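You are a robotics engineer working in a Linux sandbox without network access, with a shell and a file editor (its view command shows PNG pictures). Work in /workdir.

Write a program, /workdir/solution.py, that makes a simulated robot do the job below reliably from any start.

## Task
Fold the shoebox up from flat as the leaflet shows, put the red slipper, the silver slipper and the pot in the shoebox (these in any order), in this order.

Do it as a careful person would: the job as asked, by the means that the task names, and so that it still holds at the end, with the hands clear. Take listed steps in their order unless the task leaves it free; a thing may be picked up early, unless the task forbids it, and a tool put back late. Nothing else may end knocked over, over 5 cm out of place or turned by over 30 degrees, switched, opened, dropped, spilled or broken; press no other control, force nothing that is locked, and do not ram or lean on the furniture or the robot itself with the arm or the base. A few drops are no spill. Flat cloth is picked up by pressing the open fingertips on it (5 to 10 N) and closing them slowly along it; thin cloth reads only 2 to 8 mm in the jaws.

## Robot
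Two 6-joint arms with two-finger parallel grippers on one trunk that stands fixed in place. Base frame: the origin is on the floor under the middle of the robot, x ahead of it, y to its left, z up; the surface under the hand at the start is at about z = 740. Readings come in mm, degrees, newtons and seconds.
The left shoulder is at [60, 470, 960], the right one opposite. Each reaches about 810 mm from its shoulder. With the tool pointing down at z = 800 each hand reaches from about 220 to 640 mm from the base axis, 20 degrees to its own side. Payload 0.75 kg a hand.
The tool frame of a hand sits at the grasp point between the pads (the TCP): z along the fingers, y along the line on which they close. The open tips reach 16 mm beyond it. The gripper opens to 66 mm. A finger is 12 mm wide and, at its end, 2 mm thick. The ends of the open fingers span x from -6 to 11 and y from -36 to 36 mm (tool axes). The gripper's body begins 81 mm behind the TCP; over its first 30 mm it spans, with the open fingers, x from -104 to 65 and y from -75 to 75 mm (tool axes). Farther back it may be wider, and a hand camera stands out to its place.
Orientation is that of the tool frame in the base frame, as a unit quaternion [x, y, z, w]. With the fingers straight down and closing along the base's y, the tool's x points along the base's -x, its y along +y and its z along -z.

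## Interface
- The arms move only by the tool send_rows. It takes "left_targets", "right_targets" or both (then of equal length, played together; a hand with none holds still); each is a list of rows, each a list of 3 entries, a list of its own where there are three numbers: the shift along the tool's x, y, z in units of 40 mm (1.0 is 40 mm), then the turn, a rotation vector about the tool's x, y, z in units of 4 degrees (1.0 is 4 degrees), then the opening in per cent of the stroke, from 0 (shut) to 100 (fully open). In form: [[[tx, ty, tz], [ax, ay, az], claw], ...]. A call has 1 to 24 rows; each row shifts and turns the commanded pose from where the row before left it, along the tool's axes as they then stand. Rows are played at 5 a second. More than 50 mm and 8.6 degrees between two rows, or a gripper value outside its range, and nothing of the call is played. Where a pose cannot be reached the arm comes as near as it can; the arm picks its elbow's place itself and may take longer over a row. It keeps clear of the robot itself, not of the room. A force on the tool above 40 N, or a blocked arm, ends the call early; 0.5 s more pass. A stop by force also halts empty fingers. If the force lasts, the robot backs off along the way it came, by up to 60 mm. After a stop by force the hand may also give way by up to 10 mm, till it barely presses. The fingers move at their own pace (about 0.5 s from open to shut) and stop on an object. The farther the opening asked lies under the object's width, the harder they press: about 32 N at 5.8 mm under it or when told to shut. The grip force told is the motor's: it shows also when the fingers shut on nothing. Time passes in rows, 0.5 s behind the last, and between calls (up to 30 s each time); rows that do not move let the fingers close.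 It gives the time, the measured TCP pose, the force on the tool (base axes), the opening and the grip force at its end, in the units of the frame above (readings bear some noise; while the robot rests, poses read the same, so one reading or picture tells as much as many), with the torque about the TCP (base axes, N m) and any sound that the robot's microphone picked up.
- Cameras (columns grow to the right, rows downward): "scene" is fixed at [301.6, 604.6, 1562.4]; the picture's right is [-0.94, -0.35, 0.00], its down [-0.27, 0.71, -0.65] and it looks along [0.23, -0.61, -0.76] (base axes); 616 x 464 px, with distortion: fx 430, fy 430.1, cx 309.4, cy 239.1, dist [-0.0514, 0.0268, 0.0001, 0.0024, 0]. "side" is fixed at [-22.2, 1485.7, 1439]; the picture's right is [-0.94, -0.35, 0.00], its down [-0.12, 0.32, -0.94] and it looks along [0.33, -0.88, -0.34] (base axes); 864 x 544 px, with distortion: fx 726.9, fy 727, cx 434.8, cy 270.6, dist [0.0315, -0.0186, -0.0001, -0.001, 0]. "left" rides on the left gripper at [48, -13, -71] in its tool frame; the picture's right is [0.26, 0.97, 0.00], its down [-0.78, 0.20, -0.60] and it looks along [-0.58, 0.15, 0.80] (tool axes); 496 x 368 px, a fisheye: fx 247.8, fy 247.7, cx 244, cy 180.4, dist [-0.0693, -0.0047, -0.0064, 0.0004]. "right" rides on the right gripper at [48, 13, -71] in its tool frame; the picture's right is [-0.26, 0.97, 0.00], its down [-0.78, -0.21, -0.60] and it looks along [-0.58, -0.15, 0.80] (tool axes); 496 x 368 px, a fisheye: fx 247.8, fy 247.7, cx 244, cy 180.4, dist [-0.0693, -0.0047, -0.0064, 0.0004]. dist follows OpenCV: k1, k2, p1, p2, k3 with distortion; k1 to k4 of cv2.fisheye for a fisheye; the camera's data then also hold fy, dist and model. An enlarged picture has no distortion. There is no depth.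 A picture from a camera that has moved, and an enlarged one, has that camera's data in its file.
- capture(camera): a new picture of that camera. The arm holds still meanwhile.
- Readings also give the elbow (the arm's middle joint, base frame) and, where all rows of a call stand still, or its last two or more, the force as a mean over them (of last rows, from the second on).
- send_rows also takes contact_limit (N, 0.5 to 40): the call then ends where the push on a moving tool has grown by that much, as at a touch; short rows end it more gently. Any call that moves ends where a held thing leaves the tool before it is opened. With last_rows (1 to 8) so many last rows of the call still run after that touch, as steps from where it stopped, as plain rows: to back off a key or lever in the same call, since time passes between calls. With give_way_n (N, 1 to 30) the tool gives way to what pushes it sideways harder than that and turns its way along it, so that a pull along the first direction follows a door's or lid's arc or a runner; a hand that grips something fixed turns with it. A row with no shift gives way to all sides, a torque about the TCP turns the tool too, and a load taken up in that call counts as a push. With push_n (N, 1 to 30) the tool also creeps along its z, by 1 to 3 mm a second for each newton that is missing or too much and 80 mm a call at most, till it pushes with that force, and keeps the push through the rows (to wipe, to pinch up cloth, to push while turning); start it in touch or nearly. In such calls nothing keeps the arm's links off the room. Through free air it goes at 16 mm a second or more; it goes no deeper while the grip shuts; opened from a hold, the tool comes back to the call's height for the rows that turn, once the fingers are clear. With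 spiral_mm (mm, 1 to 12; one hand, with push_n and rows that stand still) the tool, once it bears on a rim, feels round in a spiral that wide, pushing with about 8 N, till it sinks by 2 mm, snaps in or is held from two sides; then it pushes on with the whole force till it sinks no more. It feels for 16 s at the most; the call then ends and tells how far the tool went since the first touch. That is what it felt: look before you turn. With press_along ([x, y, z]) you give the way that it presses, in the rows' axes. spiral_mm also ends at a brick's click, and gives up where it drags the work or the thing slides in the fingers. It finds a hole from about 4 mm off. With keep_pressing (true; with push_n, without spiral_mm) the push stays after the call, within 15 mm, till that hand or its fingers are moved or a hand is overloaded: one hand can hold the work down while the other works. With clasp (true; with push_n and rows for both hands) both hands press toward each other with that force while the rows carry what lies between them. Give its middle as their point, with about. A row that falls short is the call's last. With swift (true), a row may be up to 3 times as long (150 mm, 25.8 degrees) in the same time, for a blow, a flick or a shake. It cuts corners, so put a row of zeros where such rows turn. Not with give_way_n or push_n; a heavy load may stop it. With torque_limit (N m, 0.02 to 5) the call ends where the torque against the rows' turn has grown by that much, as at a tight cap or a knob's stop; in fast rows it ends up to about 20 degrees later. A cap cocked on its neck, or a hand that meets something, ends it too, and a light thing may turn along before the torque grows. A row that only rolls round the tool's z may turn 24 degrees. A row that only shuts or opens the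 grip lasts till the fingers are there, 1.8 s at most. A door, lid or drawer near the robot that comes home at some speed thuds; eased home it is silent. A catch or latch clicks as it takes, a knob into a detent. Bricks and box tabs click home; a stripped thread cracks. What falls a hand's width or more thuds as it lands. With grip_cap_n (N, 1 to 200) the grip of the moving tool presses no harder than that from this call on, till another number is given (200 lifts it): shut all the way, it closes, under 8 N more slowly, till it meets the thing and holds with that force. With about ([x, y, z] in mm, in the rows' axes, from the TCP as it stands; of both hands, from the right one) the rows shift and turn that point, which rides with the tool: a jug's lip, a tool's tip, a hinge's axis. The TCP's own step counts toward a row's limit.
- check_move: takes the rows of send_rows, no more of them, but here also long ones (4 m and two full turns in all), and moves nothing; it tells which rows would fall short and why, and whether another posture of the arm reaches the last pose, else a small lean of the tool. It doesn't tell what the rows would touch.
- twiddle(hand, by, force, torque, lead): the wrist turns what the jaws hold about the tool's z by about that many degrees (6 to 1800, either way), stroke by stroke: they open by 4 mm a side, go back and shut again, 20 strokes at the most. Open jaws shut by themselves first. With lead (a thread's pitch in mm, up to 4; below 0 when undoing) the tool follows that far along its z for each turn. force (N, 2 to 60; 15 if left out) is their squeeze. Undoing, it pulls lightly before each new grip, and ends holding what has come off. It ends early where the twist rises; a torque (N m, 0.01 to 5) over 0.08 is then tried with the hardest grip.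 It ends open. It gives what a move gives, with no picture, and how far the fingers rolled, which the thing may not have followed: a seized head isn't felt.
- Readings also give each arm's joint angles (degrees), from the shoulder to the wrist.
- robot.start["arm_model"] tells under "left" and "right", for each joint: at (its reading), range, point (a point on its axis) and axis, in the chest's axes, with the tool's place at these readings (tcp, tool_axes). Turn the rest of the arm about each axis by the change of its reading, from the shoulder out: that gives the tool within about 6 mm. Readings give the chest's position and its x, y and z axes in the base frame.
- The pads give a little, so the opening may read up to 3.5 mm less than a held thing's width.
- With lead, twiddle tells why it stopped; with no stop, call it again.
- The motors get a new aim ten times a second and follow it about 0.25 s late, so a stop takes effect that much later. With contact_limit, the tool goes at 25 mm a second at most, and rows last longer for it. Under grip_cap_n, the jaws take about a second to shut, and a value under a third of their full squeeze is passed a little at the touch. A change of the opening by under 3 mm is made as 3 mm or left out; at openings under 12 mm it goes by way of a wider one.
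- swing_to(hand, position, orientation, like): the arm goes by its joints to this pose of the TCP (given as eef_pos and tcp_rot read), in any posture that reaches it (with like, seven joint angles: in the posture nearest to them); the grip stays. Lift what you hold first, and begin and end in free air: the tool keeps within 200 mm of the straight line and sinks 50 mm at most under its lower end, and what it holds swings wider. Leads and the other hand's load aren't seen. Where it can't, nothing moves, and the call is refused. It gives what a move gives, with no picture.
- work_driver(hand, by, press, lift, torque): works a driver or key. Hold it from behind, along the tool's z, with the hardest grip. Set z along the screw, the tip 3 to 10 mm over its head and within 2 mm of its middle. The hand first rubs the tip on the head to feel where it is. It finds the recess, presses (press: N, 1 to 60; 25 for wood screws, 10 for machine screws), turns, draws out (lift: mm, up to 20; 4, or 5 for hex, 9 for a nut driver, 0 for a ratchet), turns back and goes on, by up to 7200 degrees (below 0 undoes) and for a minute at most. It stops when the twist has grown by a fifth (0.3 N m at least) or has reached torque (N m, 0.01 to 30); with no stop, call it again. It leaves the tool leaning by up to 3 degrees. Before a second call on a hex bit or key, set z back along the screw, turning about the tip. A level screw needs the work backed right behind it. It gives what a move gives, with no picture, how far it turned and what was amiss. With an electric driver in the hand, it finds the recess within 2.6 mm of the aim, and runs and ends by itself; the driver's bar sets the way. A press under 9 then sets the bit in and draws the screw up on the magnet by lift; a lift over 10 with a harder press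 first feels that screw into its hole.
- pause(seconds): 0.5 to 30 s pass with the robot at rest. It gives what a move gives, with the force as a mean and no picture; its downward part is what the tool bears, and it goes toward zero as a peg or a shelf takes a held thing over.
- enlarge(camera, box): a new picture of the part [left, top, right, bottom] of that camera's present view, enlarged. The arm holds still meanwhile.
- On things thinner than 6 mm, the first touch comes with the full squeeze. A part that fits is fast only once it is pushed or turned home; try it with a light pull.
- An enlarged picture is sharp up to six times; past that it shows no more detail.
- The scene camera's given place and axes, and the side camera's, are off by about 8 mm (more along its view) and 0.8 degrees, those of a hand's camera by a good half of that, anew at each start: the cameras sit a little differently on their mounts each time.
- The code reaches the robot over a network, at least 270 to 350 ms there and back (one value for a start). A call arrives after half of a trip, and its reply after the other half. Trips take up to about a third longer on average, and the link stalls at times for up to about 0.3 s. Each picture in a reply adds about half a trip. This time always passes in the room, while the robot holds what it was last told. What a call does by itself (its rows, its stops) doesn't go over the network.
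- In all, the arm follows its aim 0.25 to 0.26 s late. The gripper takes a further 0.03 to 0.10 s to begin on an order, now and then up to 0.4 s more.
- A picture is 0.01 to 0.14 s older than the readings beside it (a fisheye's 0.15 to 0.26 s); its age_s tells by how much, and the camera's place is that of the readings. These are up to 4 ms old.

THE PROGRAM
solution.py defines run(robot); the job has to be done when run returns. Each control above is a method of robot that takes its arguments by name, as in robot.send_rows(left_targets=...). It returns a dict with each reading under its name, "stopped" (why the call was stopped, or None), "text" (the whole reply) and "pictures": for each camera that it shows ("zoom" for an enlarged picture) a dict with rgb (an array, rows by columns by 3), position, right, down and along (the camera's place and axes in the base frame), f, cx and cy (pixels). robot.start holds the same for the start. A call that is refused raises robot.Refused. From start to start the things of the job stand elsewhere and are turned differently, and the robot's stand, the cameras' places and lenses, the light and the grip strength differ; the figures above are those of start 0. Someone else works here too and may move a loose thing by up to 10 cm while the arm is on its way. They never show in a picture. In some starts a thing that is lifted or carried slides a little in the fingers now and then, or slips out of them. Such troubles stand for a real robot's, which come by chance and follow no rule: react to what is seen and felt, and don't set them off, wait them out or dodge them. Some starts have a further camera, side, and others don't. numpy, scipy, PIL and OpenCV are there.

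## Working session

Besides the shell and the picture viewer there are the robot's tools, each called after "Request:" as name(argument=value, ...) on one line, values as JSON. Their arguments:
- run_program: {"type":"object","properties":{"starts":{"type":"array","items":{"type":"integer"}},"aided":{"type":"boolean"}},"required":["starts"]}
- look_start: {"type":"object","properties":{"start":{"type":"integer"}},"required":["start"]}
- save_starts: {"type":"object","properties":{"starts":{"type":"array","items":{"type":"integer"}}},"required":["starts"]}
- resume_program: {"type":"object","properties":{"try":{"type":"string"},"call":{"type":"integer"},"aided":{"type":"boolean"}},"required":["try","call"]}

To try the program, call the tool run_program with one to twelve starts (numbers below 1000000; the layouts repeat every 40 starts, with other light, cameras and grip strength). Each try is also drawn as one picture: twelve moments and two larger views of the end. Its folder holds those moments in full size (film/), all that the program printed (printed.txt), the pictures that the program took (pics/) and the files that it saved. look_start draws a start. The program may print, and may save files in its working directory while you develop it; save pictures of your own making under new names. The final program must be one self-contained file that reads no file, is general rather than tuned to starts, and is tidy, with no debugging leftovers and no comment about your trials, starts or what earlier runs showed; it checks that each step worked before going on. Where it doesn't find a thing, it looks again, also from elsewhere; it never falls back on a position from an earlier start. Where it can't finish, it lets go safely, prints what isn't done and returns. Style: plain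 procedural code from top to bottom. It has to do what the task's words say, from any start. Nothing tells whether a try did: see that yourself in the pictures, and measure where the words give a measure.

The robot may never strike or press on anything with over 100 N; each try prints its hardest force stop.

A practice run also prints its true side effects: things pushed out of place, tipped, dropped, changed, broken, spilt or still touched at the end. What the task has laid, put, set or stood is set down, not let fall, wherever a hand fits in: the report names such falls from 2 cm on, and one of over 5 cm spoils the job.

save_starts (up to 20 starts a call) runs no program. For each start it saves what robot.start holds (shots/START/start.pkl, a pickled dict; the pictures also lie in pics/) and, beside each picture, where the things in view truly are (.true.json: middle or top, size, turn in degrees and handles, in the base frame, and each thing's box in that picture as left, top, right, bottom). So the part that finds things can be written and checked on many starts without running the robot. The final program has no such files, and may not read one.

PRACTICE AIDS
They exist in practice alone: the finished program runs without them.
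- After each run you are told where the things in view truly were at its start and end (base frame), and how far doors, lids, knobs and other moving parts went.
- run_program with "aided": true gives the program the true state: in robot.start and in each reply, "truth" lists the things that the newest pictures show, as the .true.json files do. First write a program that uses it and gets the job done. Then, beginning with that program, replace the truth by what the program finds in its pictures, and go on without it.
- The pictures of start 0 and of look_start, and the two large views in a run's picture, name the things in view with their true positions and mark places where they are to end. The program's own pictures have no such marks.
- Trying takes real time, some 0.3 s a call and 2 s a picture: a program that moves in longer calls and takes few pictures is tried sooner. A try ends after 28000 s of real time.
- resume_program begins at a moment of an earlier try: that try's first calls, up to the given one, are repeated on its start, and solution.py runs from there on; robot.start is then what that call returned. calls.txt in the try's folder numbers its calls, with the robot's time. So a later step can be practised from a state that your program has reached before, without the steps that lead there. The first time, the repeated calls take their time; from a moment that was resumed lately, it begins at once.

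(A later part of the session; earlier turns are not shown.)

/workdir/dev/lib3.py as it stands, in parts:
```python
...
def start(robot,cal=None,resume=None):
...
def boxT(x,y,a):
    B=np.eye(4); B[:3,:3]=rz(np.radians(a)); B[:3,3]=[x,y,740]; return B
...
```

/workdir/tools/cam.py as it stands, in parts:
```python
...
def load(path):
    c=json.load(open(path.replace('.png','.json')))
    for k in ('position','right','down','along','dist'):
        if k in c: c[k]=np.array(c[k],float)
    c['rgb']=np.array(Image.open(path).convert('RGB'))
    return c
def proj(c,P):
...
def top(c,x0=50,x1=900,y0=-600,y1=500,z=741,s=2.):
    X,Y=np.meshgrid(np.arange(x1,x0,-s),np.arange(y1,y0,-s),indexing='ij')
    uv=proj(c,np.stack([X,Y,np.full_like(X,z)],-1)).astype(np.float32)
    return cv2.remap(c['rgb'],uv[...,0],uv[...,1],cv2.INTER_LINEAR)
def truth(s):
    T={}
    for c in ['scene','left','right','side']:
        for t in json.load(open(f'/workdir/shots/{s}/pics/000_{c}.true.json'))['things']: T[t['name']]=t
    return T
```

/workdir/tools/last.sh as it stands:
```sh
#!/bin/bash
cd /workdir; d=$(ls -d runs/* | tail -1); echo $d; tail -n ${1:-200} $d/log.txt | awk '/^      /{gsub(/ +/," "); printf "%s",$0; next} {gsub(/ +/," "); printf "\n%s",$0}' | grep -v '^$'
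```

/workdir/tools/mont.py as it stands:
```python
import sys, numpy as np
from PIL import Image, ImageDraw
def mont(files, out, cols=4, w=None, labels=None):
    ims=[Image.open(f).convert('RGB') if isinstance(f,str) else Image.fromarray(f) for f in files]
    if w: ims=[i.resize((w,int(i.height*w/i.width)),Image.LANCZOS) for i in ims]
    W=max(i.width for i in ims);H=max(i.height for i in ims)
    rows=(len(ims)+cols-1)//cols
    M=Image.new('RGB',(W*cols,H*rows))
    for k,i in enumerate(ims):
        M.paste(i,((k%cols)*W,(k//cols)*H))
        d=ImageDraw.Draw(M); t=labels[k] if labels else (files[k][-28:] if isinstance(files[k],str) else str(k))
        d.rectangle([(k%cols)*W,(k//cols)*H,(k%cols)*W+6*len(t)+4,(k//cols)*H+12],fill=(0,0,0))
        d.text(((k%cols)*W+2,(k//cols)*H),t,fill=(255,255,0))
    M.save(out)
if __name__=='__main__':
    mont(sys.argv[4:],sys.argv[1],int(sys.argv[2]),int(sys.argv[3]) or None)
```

Request:
resume_program(try="031_start39", call=196, aided=true)

```text
start 39: the program ran to its end; ended at 507 s after 12 calls; force stops 0; side effects: none; picture: runs/032_start39/film.png
truly, at the start (base frame, mm): shoebox middle [411.0, -17.0, 741.0], turned -91.0 degrees; red slipper middle [403.0, 336.0, 758.0], turned -56.0 degrees; shoebox inside top [415.0, -17.0, 742.0], turned -91.0 degrees; silver slipper middle [327.0, -298.0, 758.0], turned 14.0 degrees; pot middle [534.0, -286.0, 759.0], turned -86.0 degrees; shoebox left front ear middle [311.0, 123.0, 741.0], turned to 0.0 degrees (shut 90.0, open 0.0); shoebox right front ear middle [305.0, -152.0, 741.0], turned to 0.0 degrees (shut 90.0, open 0.0); shoebox right outer wall middle [408.0, -152.0, 741.0], turned to 0.0 degrees (shut 90.0, open 0.0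); shoebox right wall top middle [407.0, -182.0, 741.0], turned to 0.0 degrees (shut 90.0, open 0.0); shoebox front wall middle [307.0, -15.0, 741.0], turned to 0.0 degrees (shut 90.0, open 0.0); shoebox right inner wall middle [407.0, -213.0, 741.0], turned to 0.0 degrees (shut 90.0, open 0.0); shoebox left outer wall middle [414.0, 117.0, 741.0], turned to 0.0 degrees (shut 90.0, open 0.0); shoebox left wall top middle [415.0, 148.0, 741.0], turned to 0.0 degrees (shut 90.0, open 0.0); shoebox left inner wall middle [416.0, 178.0, 741.0], turned to 0.0 degrees (shut 90.0, open 0.0); shoebox right back ear middle [511.0, -157.0, 741.0], turned to 0.0 degrees (shut 90.0, open 0.0); shoebox left back ear middle [517.0, 118.0, 741.0], turned to 0.0 degrees (shut 90.0, open 0.0)
truly, at the end (base frame, mm): shoebox middle [399.0, 50.0, 741.0], turned -90.0 degrees; red slipper middle [403.0, 336.0, 758.0], turned -56.0 degrees; shoebox inside top [403.0, 50.0, 742.0], turned -90.0 degrees; silver slipper middle [327.0, -298.0, 758.0], turned 14.0 degrees; pot middle [534.0, -286.0, 759.0], turned -86.0 degrees; shoebox left wall top middle [399.0, 153.0, 798.0], turned to 86.9 degrees (shut 90.0, open 0.0); shoebox right outer wall middle [399.0, -85.0, 741.0], turned to 0.7 degrees (shut 90.0, open 0.0); shoebox back wall middle [477.0, 50.0, 770.0], turned to 86.4 degrees (shut 90.0, open 0.0); shoebox front wall middle [322.0, 50.0, 770.0], turned to 87.8 degrees (shut 90.0, open 0.0); shoebox left inner wall middle [399.0, 151.0, 770.0], turned to 92.4 degrees (shut 90.0, open 0.0); shoebox left outer wall middle [399.0, 156.0, 770.0], turned to 89.5 degrees (shut 90.0, open 0.0); shoebox left back ear middle [442.0, 153.0, 770.0], turned to 89.6 degrees (shut 90.0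, open 0.0); shoebox right wall top middle [399.0, -116.0, 742.0], turned to 0.2 degrees (shut 90.0, open 0.0); shoebox left front ear middle [356.0, 153.0, 769.0], turned to 89.6 degrees (shut 90.0, open 0.0); shoebox right back ear middle [485.0, -87.0, 767.0], turned to -13.8 degrees (shut 90.0, open 0.0); shoebox right front ear middle [302.0, -82.0, 767.0], turned to -34.9 degrees (shut 90.0, open 0.0)
truly, parts that move: shoebox left front ear turns from 90 (shut) to 0 (open) degrees: 0 at the start, -35.7 to 137.6 on the way, 89.6 at the end; shoebox right front ear turns from 90 (shut) to 0 (open) degrees: 0 at the start, -35.9 to 0 on the way, -34.9 at the end; shoebox right outer wall turns from 90 (shut) to 0 (open) degrees: 0 at the start, 0 to 2.2 on the way, 0.7 at the end; shoebox right wall top turns from 90 (shut) to 0 (open) degrees: 0 at the start, 0 to 0.3 on the way, 0.2 at the end; shoebox front wall turns from 90 (shut) to 0 (open) degrees: 0 at the start, 0 to 94.4 on the way, 87.8 at the end; shoebox right inner wall turns from 90 (shut) to 0 (open) degrees: 0 at the start, -0.1 to 0 on the way, -0 at the end; shoebox left outer wall turns from 90 (shut) to 0 (open) degrees: 0 at the start, 0 to 90.5 on the way, 89.5 at the end; shoebox left wall top turns from 90 (shut) to 0 (open) degrees: 0 at the start, 0 to 103.7 on the way, 86.9 at the end
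```

```bash
cd /workdir; tools/last.sh 60
```

```text
runs/032_start39
#197 low L[ 2 -1 2] F[-6 7 4] o24 [399, 50] -89/0 FW=86 BW=86 LFE=90 LBE=90 RFE=-36 RBE=-14 LOW=90 LWT=104 LIW=57 ROW=1 
#198 close20 L[0 0 0] F[-4 5 -0] o20 [400, 50] -89/0 FW=86 BW=86 LFE=90 LBE=90 RFE=-36 RBE=-14 LOW=89 LWT=88 LIW=80 ROW=0 STOP stopped in row 3 (left hand): the held thing left the tool; the commanded pose is now the  0.7 [ 2.4 109.6 12.2] [ 2.3 90. 9.4]
#199 close16 L[0 0 0] F[-5 5 0] o14 [400, 50, 743] -90/1 FW=86 BW=86 LFE=90 LBE=90 RFE=-36 RBE=-14 LOW=90 LWT=79 LIW=93 ROW=1 STOP stopped in row 3 (left hand): the held thing left the tool; the commanded pose is now the  4.5 [ 3.4 108. 15.7] [ 3.5 94. 13.9]
#200 close12 L[0 0 0] F[-4 4 0] o13 [398, 48] -90/0 FW=86 BW=86 LFE=90 LBE=90 RFE=-36 RBE=-14 LOW=90 LWT=76 LIW=97 STOP stopped in row 5 (left hand): the held thing left the tool; the commanded pose is now the  3.5 [ 1.6 106.9 13.4] [ 1.7 93.9 11.7]
#201 close8 L[ 1 -3 2] F[ 5 -6 0] o8 [398, 47] -90/0 FW=86 BW=86 LFE=90 LBE=90 RFE=-36 RBE=-14 LOW=90 LWT=86 LIW=94  1.5 [ 1.3 105.9 11.7] [ 1.3 98.4 10.7]
#202 close4 L[ 3 -4 8] F[ 7 -8 -6] o6 [399, 49, 745] -90/2 FW=88 BW=86 LFE=90 LBE=90 RFE=-35 RBE=-14 LOW=90 LWT=87 LIW=93 ROW=2  11.1 [ 3.2 105.7 18.4] [ 3.1 99.7 17.7]
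#203 close0 L[ 3 -5 9] F[ 7 -10 -6] o6 [399, 49, 745] -90/2 FW=88 BW=86 LFE=90 LBE=90 RFE=-35 RBE=-14 LOW=90 LWT=87 LIW=94 ROW=2  26.6 [ 2.7 106.2 19.8] [ 2.7 100.6 19.1]
#204 cap left box[399, 49, 746] -90/2 FW=88 BW=86 LFE=90 LBE=90 RBE=-14 LOW=90 LWT=87 LIW=94 ROW=2
#205 open L[ 4 -4 10] F[ 7 -8 -4] o20 [399, 50] -90/0 FW=88 BW=86 LFE=90 LBE=90 RBE=-14 LOW=90 LWT=87 LIW=92 ROW=1 
#206 up L[ 0 -4 10] F[-0 2 -5] o20 [399, 50] -90/0 FW=88 BW=86 LFE=90 LBE=90 RBE=-14 LOW=90 LWT=87 LIW=92 ROW=1 
#207 cap scene box[399, 50, 741] -90/0 FW=88 BW=86 LFE=90 LBE=90 RBE=-14 LOW=90 LWT=87 LIW=92 ROW=1
#208 cap left box[399, 50, 741] -90/0 FW=88 BW=86 LFE=90 LBE=90 RBE=-14 LOW=90 LWT=87 LIW=92 ROW=1
```

```bash
cd /workdir; python - <<'E'
import pickle,sys
sys.path.insert(0,'dev')
import numpy as np
np.set_printoptions(precision=1,suppress=True)
R=pickle.load(open('/workdir/runs/032_start39/rec.pkl','rb'))
for e in R:
    if e['n'] in range(197,206) and 'time' in e['r']:
        r=e['r']; print(e['n'],r['stopped'],'|',r['text'].split('time:')[0][:400],[k for k in r if not k.startswith(('left','right'))],e['cmd']['left'][:3,3],r['left_eef_pos'])
print([e for e in R if e['n']==201][0]['r']['text'][:1500])
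E
python tools/mont.py view/m.png 3 600 runs/032_start39/pics/*.png
```

```text
197 None |  ['stopped', 'text', 'time', 'chest position', 'chest axes', 'stops so far', 'truth'] [400.3 134.6 768.5] [399.2, 137.7, 765.3]
198 stopped in row 3 (left hand): the held thing left the tool; the commanded pose is now the measured one |  ['stopped', 'text', 'time', 'chest position', 'chest axes', 'stops so far', 'stopped in row 3 (left hand)', 'truth'] [404.7 135.8 785. ] [399.6, 141.5, 765.9]
199 stopped in row 3 (left hand): the held thing left the tool; the commanded pose is now the measured one |  ['stopped', 'text', 'time', 'chest position', 'chest axes', 'stops so far', 'stopped in row 3 (left hand)', 'truth'] [403.4 136.5 785.2] [400.6, 142.9, 770.1]
200 stopped in row 5 (left hand): the held thing left the tool; the commanded pose is now the measured one |  ['stopped', 'text', 'time', 'chest position', 'chest axes', 'stops so far', 'stopped in row 5 (left hand)', 'truth'] [397.6 143.3 766.1] [398.7, 142.3, 767.8]
201 None |  ['stopped', 'text', 'time', 'chest position', 'chest axes', 'stops so far', 'truth'] [397.9 147.7 766.4] [398.4, 144.0, 766.5]
202 None |  ['stopped', 'text', 'time', 'chest position', 'chest axes', 'heard', 'stops so far', 'truth'] [404.2 143.6 785.6] [400.2, 144.8, 773.5]
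203 None |  ['stopped', 'text', 'time', 'chest position', 'chest axes', 'stops so far', 'truth'] [404.4 145.8 785.8] [399.7, 145.5, 774.9]
205 None |  ['stopped', 'text', 'time', 'chest position', 'chest axes', 'stops so far', 'truth'] [404.4 145.8 785.8] [401.4, 147.1, 775.9]
time: 497.4
left_eef_pos: [398.4, 144.0, 766.5]
left_tcp_rot: [0.007, 0.999, 0.038, 0.018]
left_force: [5.0, -5.6, 0.3]
left_moment: [-0.06, -0.05, -0.05]
left_opening: 7.6
left_finger_force: 1.5
left_joint angles: [45.8, 40.3, 0.0, 87.7, -5.6, 53.9, 48.4]
left_elbow: [227.2, 297.8, 1150.0]
right_eef_pos: [401.3, -1.9, 763.9]
right_tcp_rot: [-0.674, 0.685, 0.185, 0.206]
right_force: [-2.4, -2.3, 0.3]
right_moment: [0.07, -0.12, -0.13]
right_opening: 1.7
right_finger_force: 0.0
right_joint angles: [47.3, 46.9, 0.0, 82.1, 40.1, 31.5, -72.9]
right_elbow: [236.1, -278.9, 1122.1]
left joints allow a turn about the tool's z of: [220.0, -120.0]
chest position: [-0.0, 0.2, 960.0]
chest axes: [[1.0, 0.0, 0.0], [0.0, 1.0, 0.0], [0.0, 0.0, 1.0]]
stops so far: 1
```

View /workdir/view/m.png

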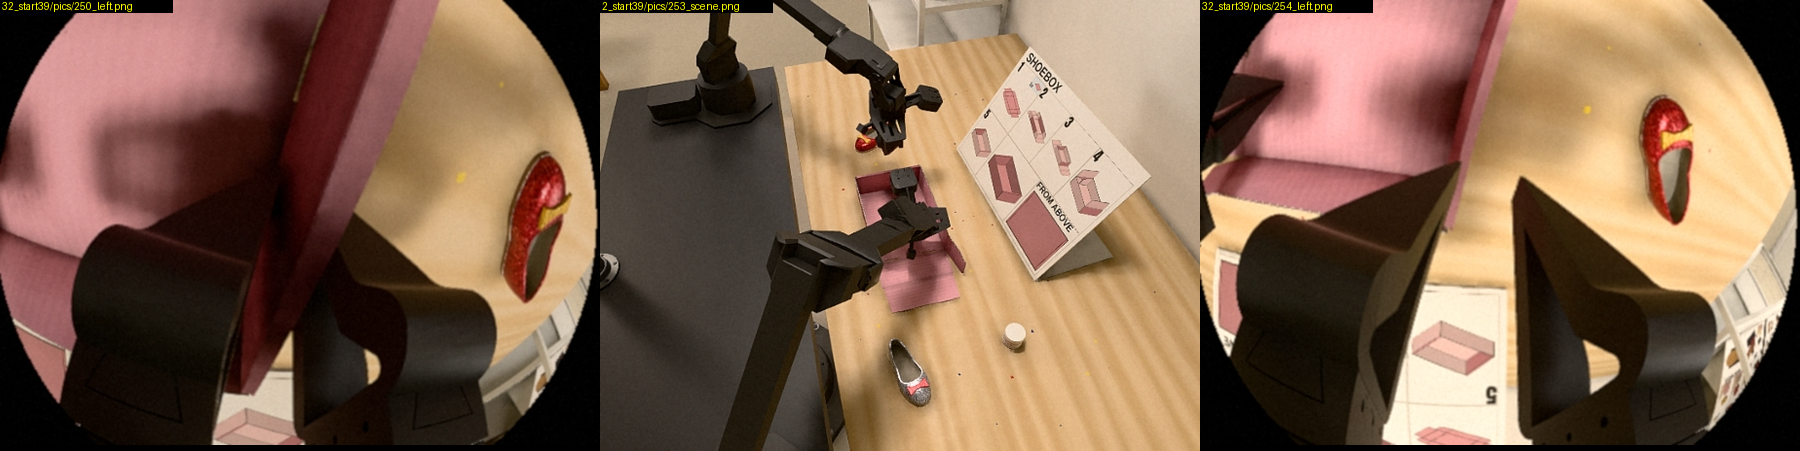

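```bash
cd /workdir; python - <<'E'
import pickle,sys
sys.path[:0]=['dev','tools']
R=pickle.load(open('/workdir/runs/032_start39/rec.pkl','rb'))
print([(e['n'],e['r']['heard']) for e in R if 'heard' in e['r']])
from cam import *; from mont import mont
import cv2
ims=[]
for s in range(40):
    c=load(f'shots/{s}/pics/000_scene.png'); im=top(c,50,850,-560,520,s=3.).copy()
    f=lambda x,y:(int((520-y)/3),int((850-x)/3))
    for sy in (1,-1): cv2.circle(im,f(60,470*sy),int(575/3),(0,255,0),1)
    cv2.line(im,f(260,520),f(260,-560),(0,0,255),1)
    ims.append(im)
mont(ims[:20],'view/m.png',5); mont(ims[20:],'view/m2.png',5,labels=[str(i) for i in range(20,40)])
E
```

```text
[(202, 'click, click')]
```

View /workdir/view/m.png

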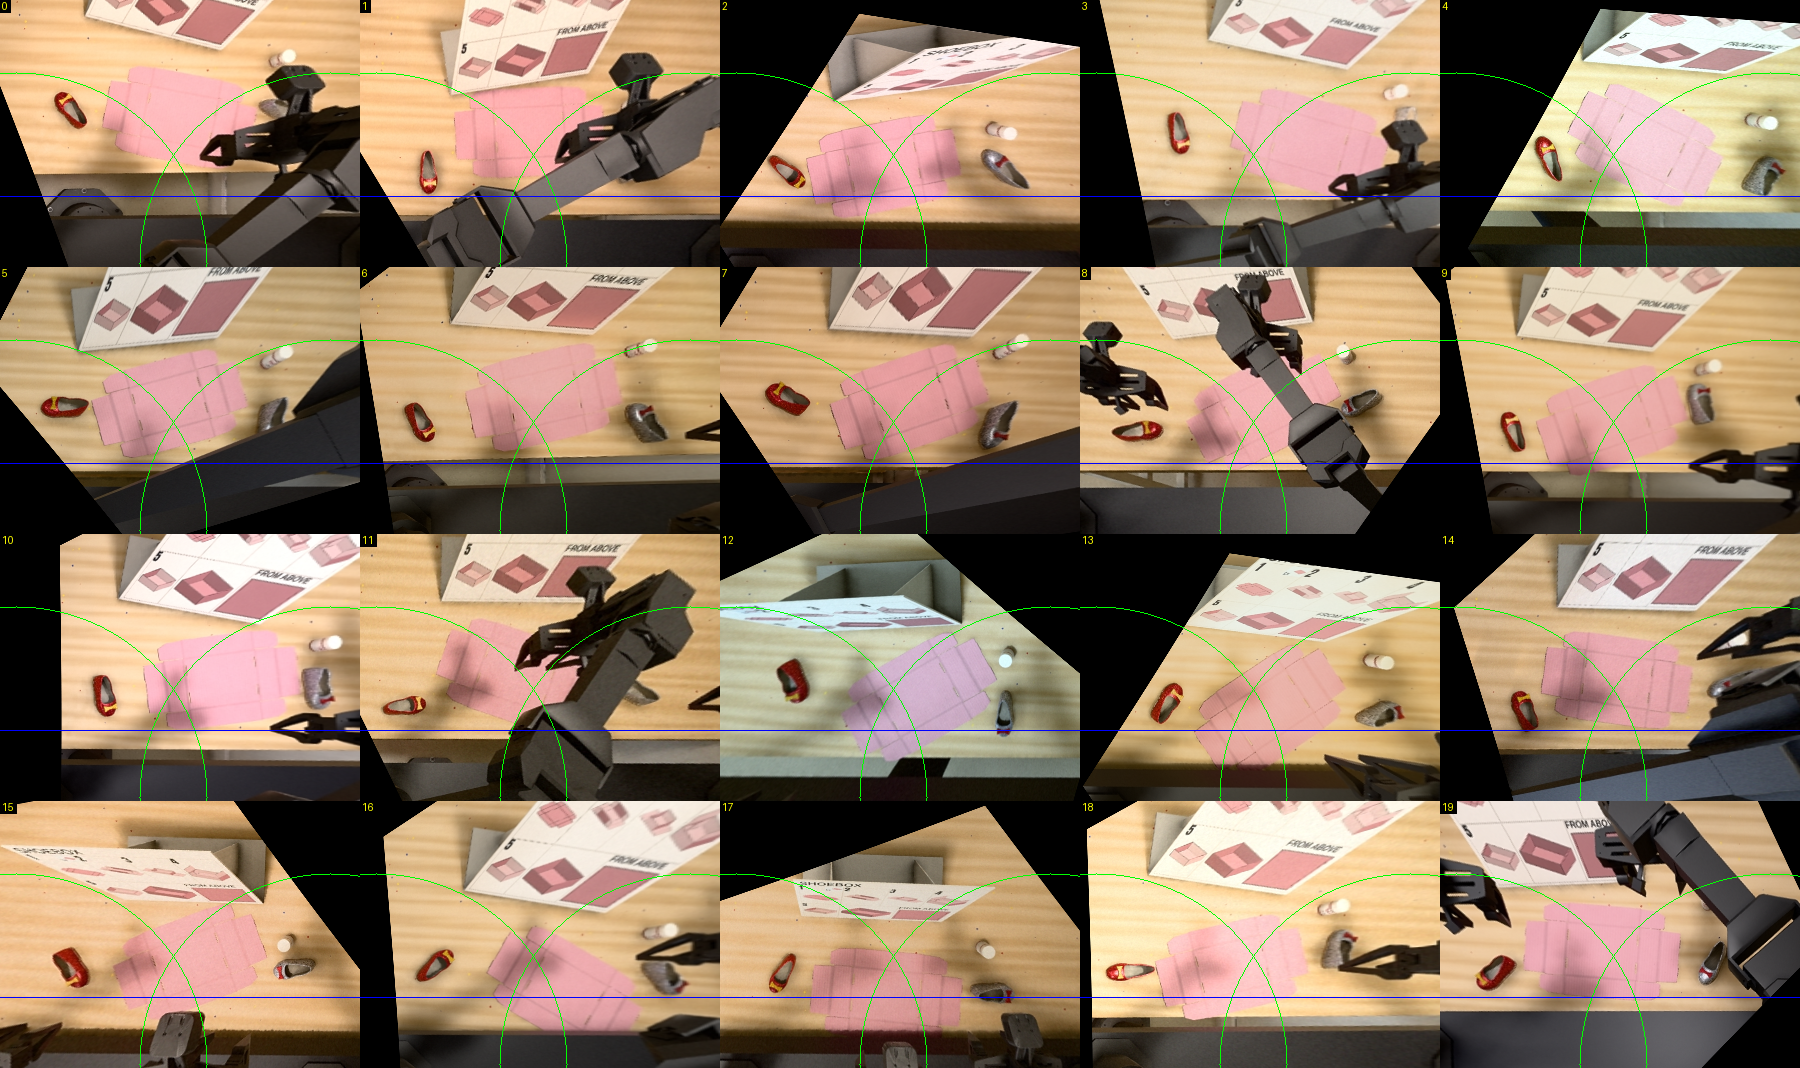

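View /workdir/view/m2.png

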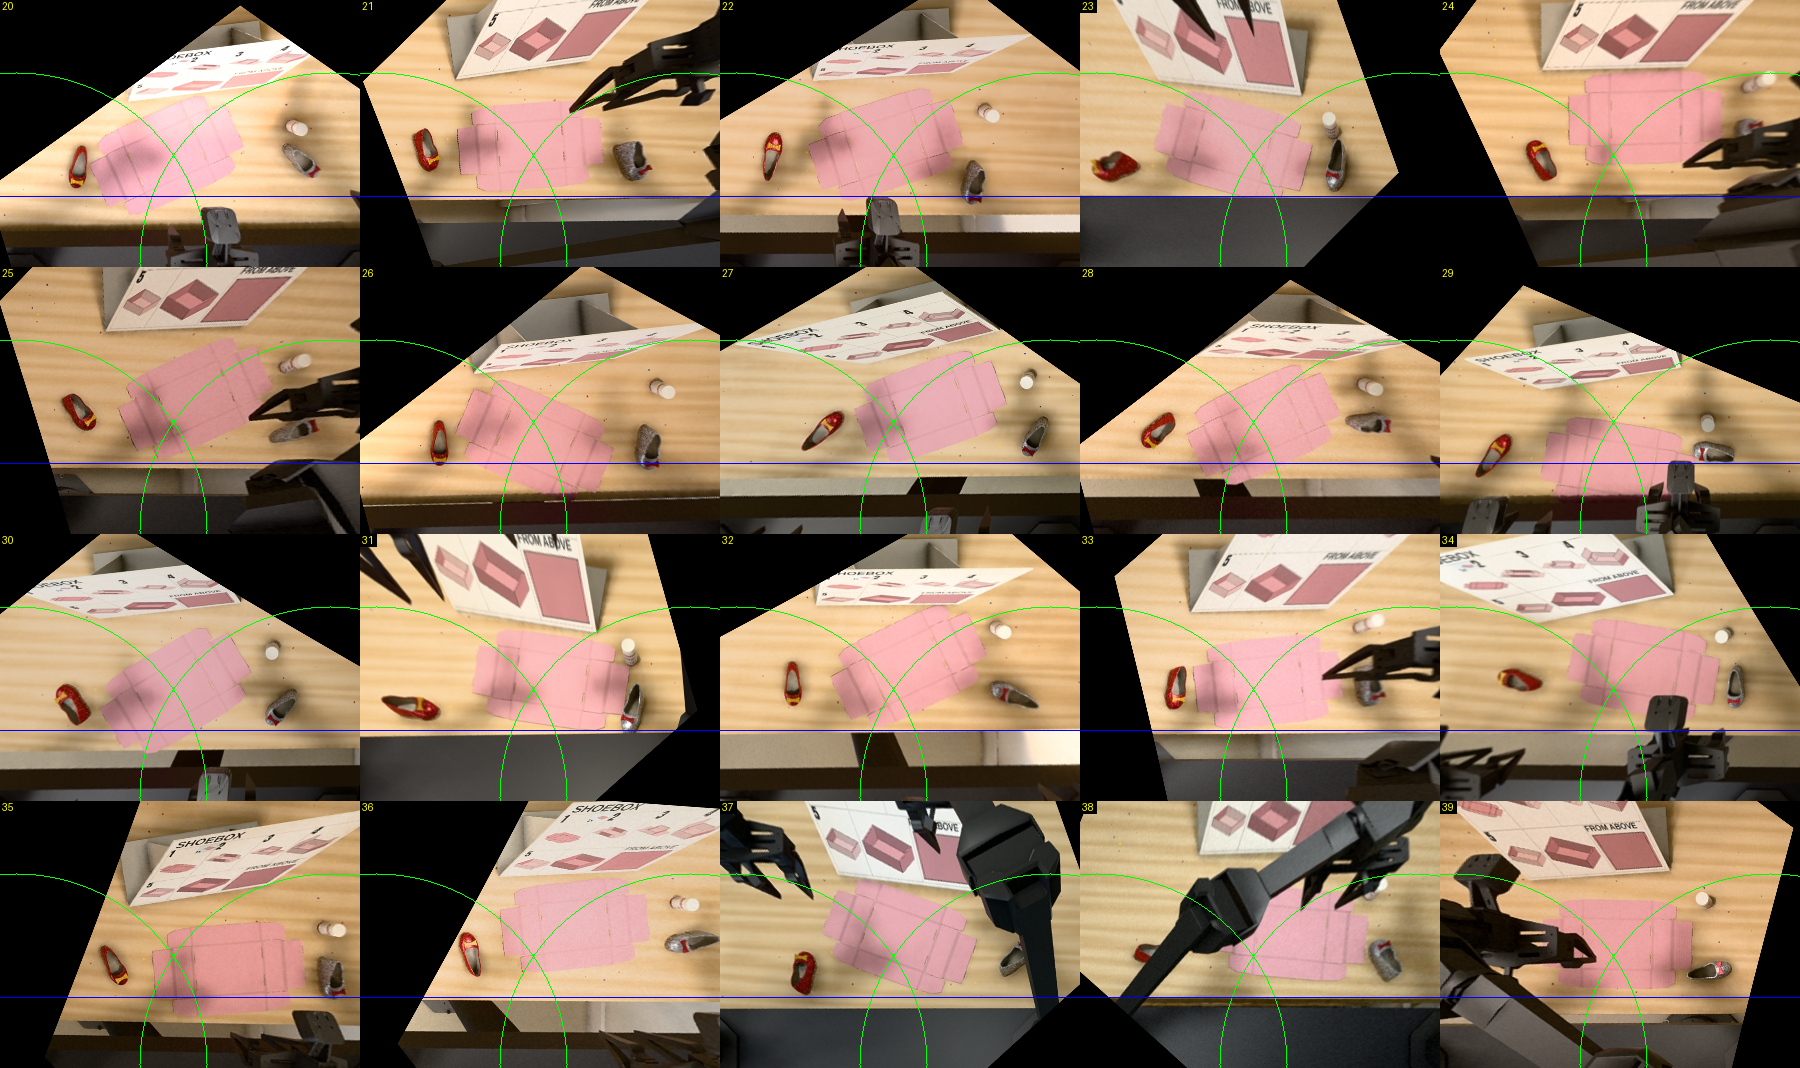

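```bash
cd /workdir; cat > /tmp/st.py <<'E'
import sys; sys.path[:0]=['/workdir/dev','/workdir/tools']
from cam import *; from vis0 import *
np.set_printoptions(precision=2,suppress=True,linewidth=200)
rows=[]
for s in range(40):
    T=truth(s); b=T['shoebox']; a=(b['yaw']+180)%180-90; B=boxT(*b['centre'][:2],a)
    for cam in ('scene','left','right'):
        c=load(f'shots/{s}/pics/000_{cam}.png'); f=cv2.GaussianBlur(c['rgb'].astype(np.float32),(0,0),1)+8
        def samp(P):
            uv=proj(c,P@B[:3,:3].T+B[:3,3]); ok=(uv[:,0]>0)&(uv[:,1]>0)&(uv[:,0]<f.shape[1]-1)&(uv[:,1]<f.shape[0]-1); p=f[uv[ok,1].astype(int),uv[ok,0].astype(int)]; return p[p[:,0]>100]
        i,o=samp(SP-SN*35),samp(SP+SN*40)
        if len(i)<30 or len(o)<30: continue
        ft=lambda p:np.c_[np.log(p[:,0]*p[:,2]/p[:,1]**2),np.log(p[:,0]/p[:,2]),p[:,0],p[:,1]]
        rows.append(np.r_[s,cam=='scene',np.median(ft(i),0),np.median(ft(o),0)])
R=np.array(rows)
for k in (1,0):
    X=R[R[:,1]==k]; print(k,len(X)); print(np.percentile(X[:,2:],[0,5,50,95,100],axis=0))
print(R[np.argsort(R[:,2])[:6]])
print(truth(3)['red slipper'],truth(3)['silver slipper'],truth(3)['pot'])
import json; print({k:v for k,v in json.load(open('shots/3/pics/000_left.json')).items()})
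st=pickle.load(open('shots/3/start.pkl','rb')); print({k:v for k,v in st['pictures']['left'].items() if k!='rgb'},{k:v for k,v in st['pictures']['scene'].items() if k!='rgb'})
S=[pickle.load(open(f'shots/{s}/start.pkl','rb')) for s in range(40)]
for h in ('left','right'): P=np.array([x[h+'_eef_pos'] for x in S]); print(P.min(0),P.max(0)); Q=np.array([x[h+'_joint angles'] for x in S]); print(Q.min(0),Q.max(0))
print({(x['pictures']['left']['rgb'].shape,round(x['pictures']['left']['f'],-1),x['pictures']['left'].get('model')) for x in S})
for n in ('red slipper','silver slipper','pot'): print({tuple(truth(s)[n]['size']) for s in range(40) if n in truth(s)})
E
python /tmp/st.py
```

```text
1 40
[[  0.22   0.03 211.39 147.51  -0.21   0.15 193.72 161.79]
 [  0.23   0.21 215.02 154.41  -0.16   0.28 205.81 169.86]
 [  0.32   0.32 238.64 174.76  -0.11   0.44 232.31 191.67]
 [  0.38   0.4  262.   201.1   -0.06   0.55 261.53 225.25]
 [  0.41   0.43 262.51 211.73   0.01   0.59 261.79 237.16]]
0 80
[[  0.08   0.07 193.17 137.1   -0.2    0.16 181.32 143.97]
 [  0.19   0.17 217.75 154.89  -0.17   0.29 201.65 177.31]
 [  0.29   0.29 250.39 186.44  -0.11   0.41 246.01 206.02]
 [  0.34   0.38 262.44 217.69  -0.05   0.51 262.41 239.04]
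 [  0.39   0.42 262.76 242.52  -0.03   0.53 262.66 262.23]]
[[ 33.     0.     0.08   0.07 262.43 242.52  -0.14   0.16 262.41 262.23]
 [ 36.     0.     0.18   0.2  262.41 217.45  -0.13   0.27 262.45 244.37]
 [ 24.     0.     0.18   0.19 262.23 217.62  -0.17   0.37 262.03 238.43]
 [  0.     0.     0.18   0.16 262.15 220.48  -0.17   0.3  254.25 220.2 ]
 [  1.     0.     0.19   0.18 262.61 219.05  -0.15   0.3  262.57 251.7 ]
 [  9.     0.     0.21   0.18 262.35 215.85  -0.13   0.29 262.38 236.62]]
{'name': 'red slipper', 'centre': [446.0, 237.0, 758.0], 'size': [54.0, 127.0, 36.0], 'yaw': -75.0, 'tilt': 0, 'foot_top_z': [740.0, 777.0], 'box': [309, 446, 435, 501]} {'name': 'silver slipper', 'centre': [459.0, -425.0, 758.0], 'size': [54.0, 127.0, 36.0], 'yaw': -87.0, 'tilt': 0, 'foot_top_z': [740.0, 777.0], 'box': [440, 221, 506, 249]} {'name': 'pot', 'centre': [564.0, -390.0, 759.0], 'size': [37.0, 37.0, 39.0], 'yaw': -87.0, 'tilt': 0, 'foot_top_z': [740.0, 779.0], 'box': [405, 222, 425, 248]}
{'position': [241.9, -0.1, 1146.4], 'right': [-0.2544, 0.9669, 0.015], 'down': [0.7794, 0.1959, 0.5951], 'along': [0.5725, 0.163, -0.8035], 'f': 247.8, 'cx': 244.0, 'cy': 180.4, 'fy': 247.7, 'dist': [-0.0693, -0.0047, -0.0064, 0.0004], 'model': 'fisheye', 'age_s': 0.216}
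{'position': array([ 241.9,   -0.1, 1146.4]), 'right': array([-0.25,  0.97,  0.01]), 'down': array([0.78, 0.2 , 0.6 ]), 'along': array([ 0.57,  0.16, -0.8 ]), 'f': 247.8, 'cx': 244.0, 'cy': 180.4, 'fy': 247.7, 'dist': array([-0.07, -0.  , -0.01,  0.  ]), 'model': 'fisheye', 'age_s': 0.216} {'position': array([ 289.4,  703.6, 1869.3]), 'right': array([-0.98, -0.2 ,  0.  ]), 'down': array([-0.16,  0.77, -0.62]), 'along': array([ 0.13, -0.61, -0.79]), 'f': 593.8, 'cx': 309.4, 'cy': 239.1, 'fy': 593.8, 'dist': array([-0.05,  0.03,  0.  ,  0.  ,  0.  ]), 'model': 'radial', 'age_s': 0.066}
[275.2 -40.7 943.5] [ 398.4  170.6 1075.3]
[43.  10.   0.  22.6 -0.1 79.2 42.8] [ 66.1  48.3   0.   83.9   0.2 116.6  66. ]
[ 276.4 -449.7  970. ] [ 439.8  -87.  1076.2]
[  3.7 -11.6   0.   68.6  -0.2  72.1   3.5] [ 60.5  19.8   0.  118.8   0.1  96.   60.4]
{((368, 496, 3), 250.0, 'fisheye')}
{(54.0, 127.0, 36.0)}
{(54.0, 127.0, 36.0)}
{(37.0, 37.0, 39.0)}
```

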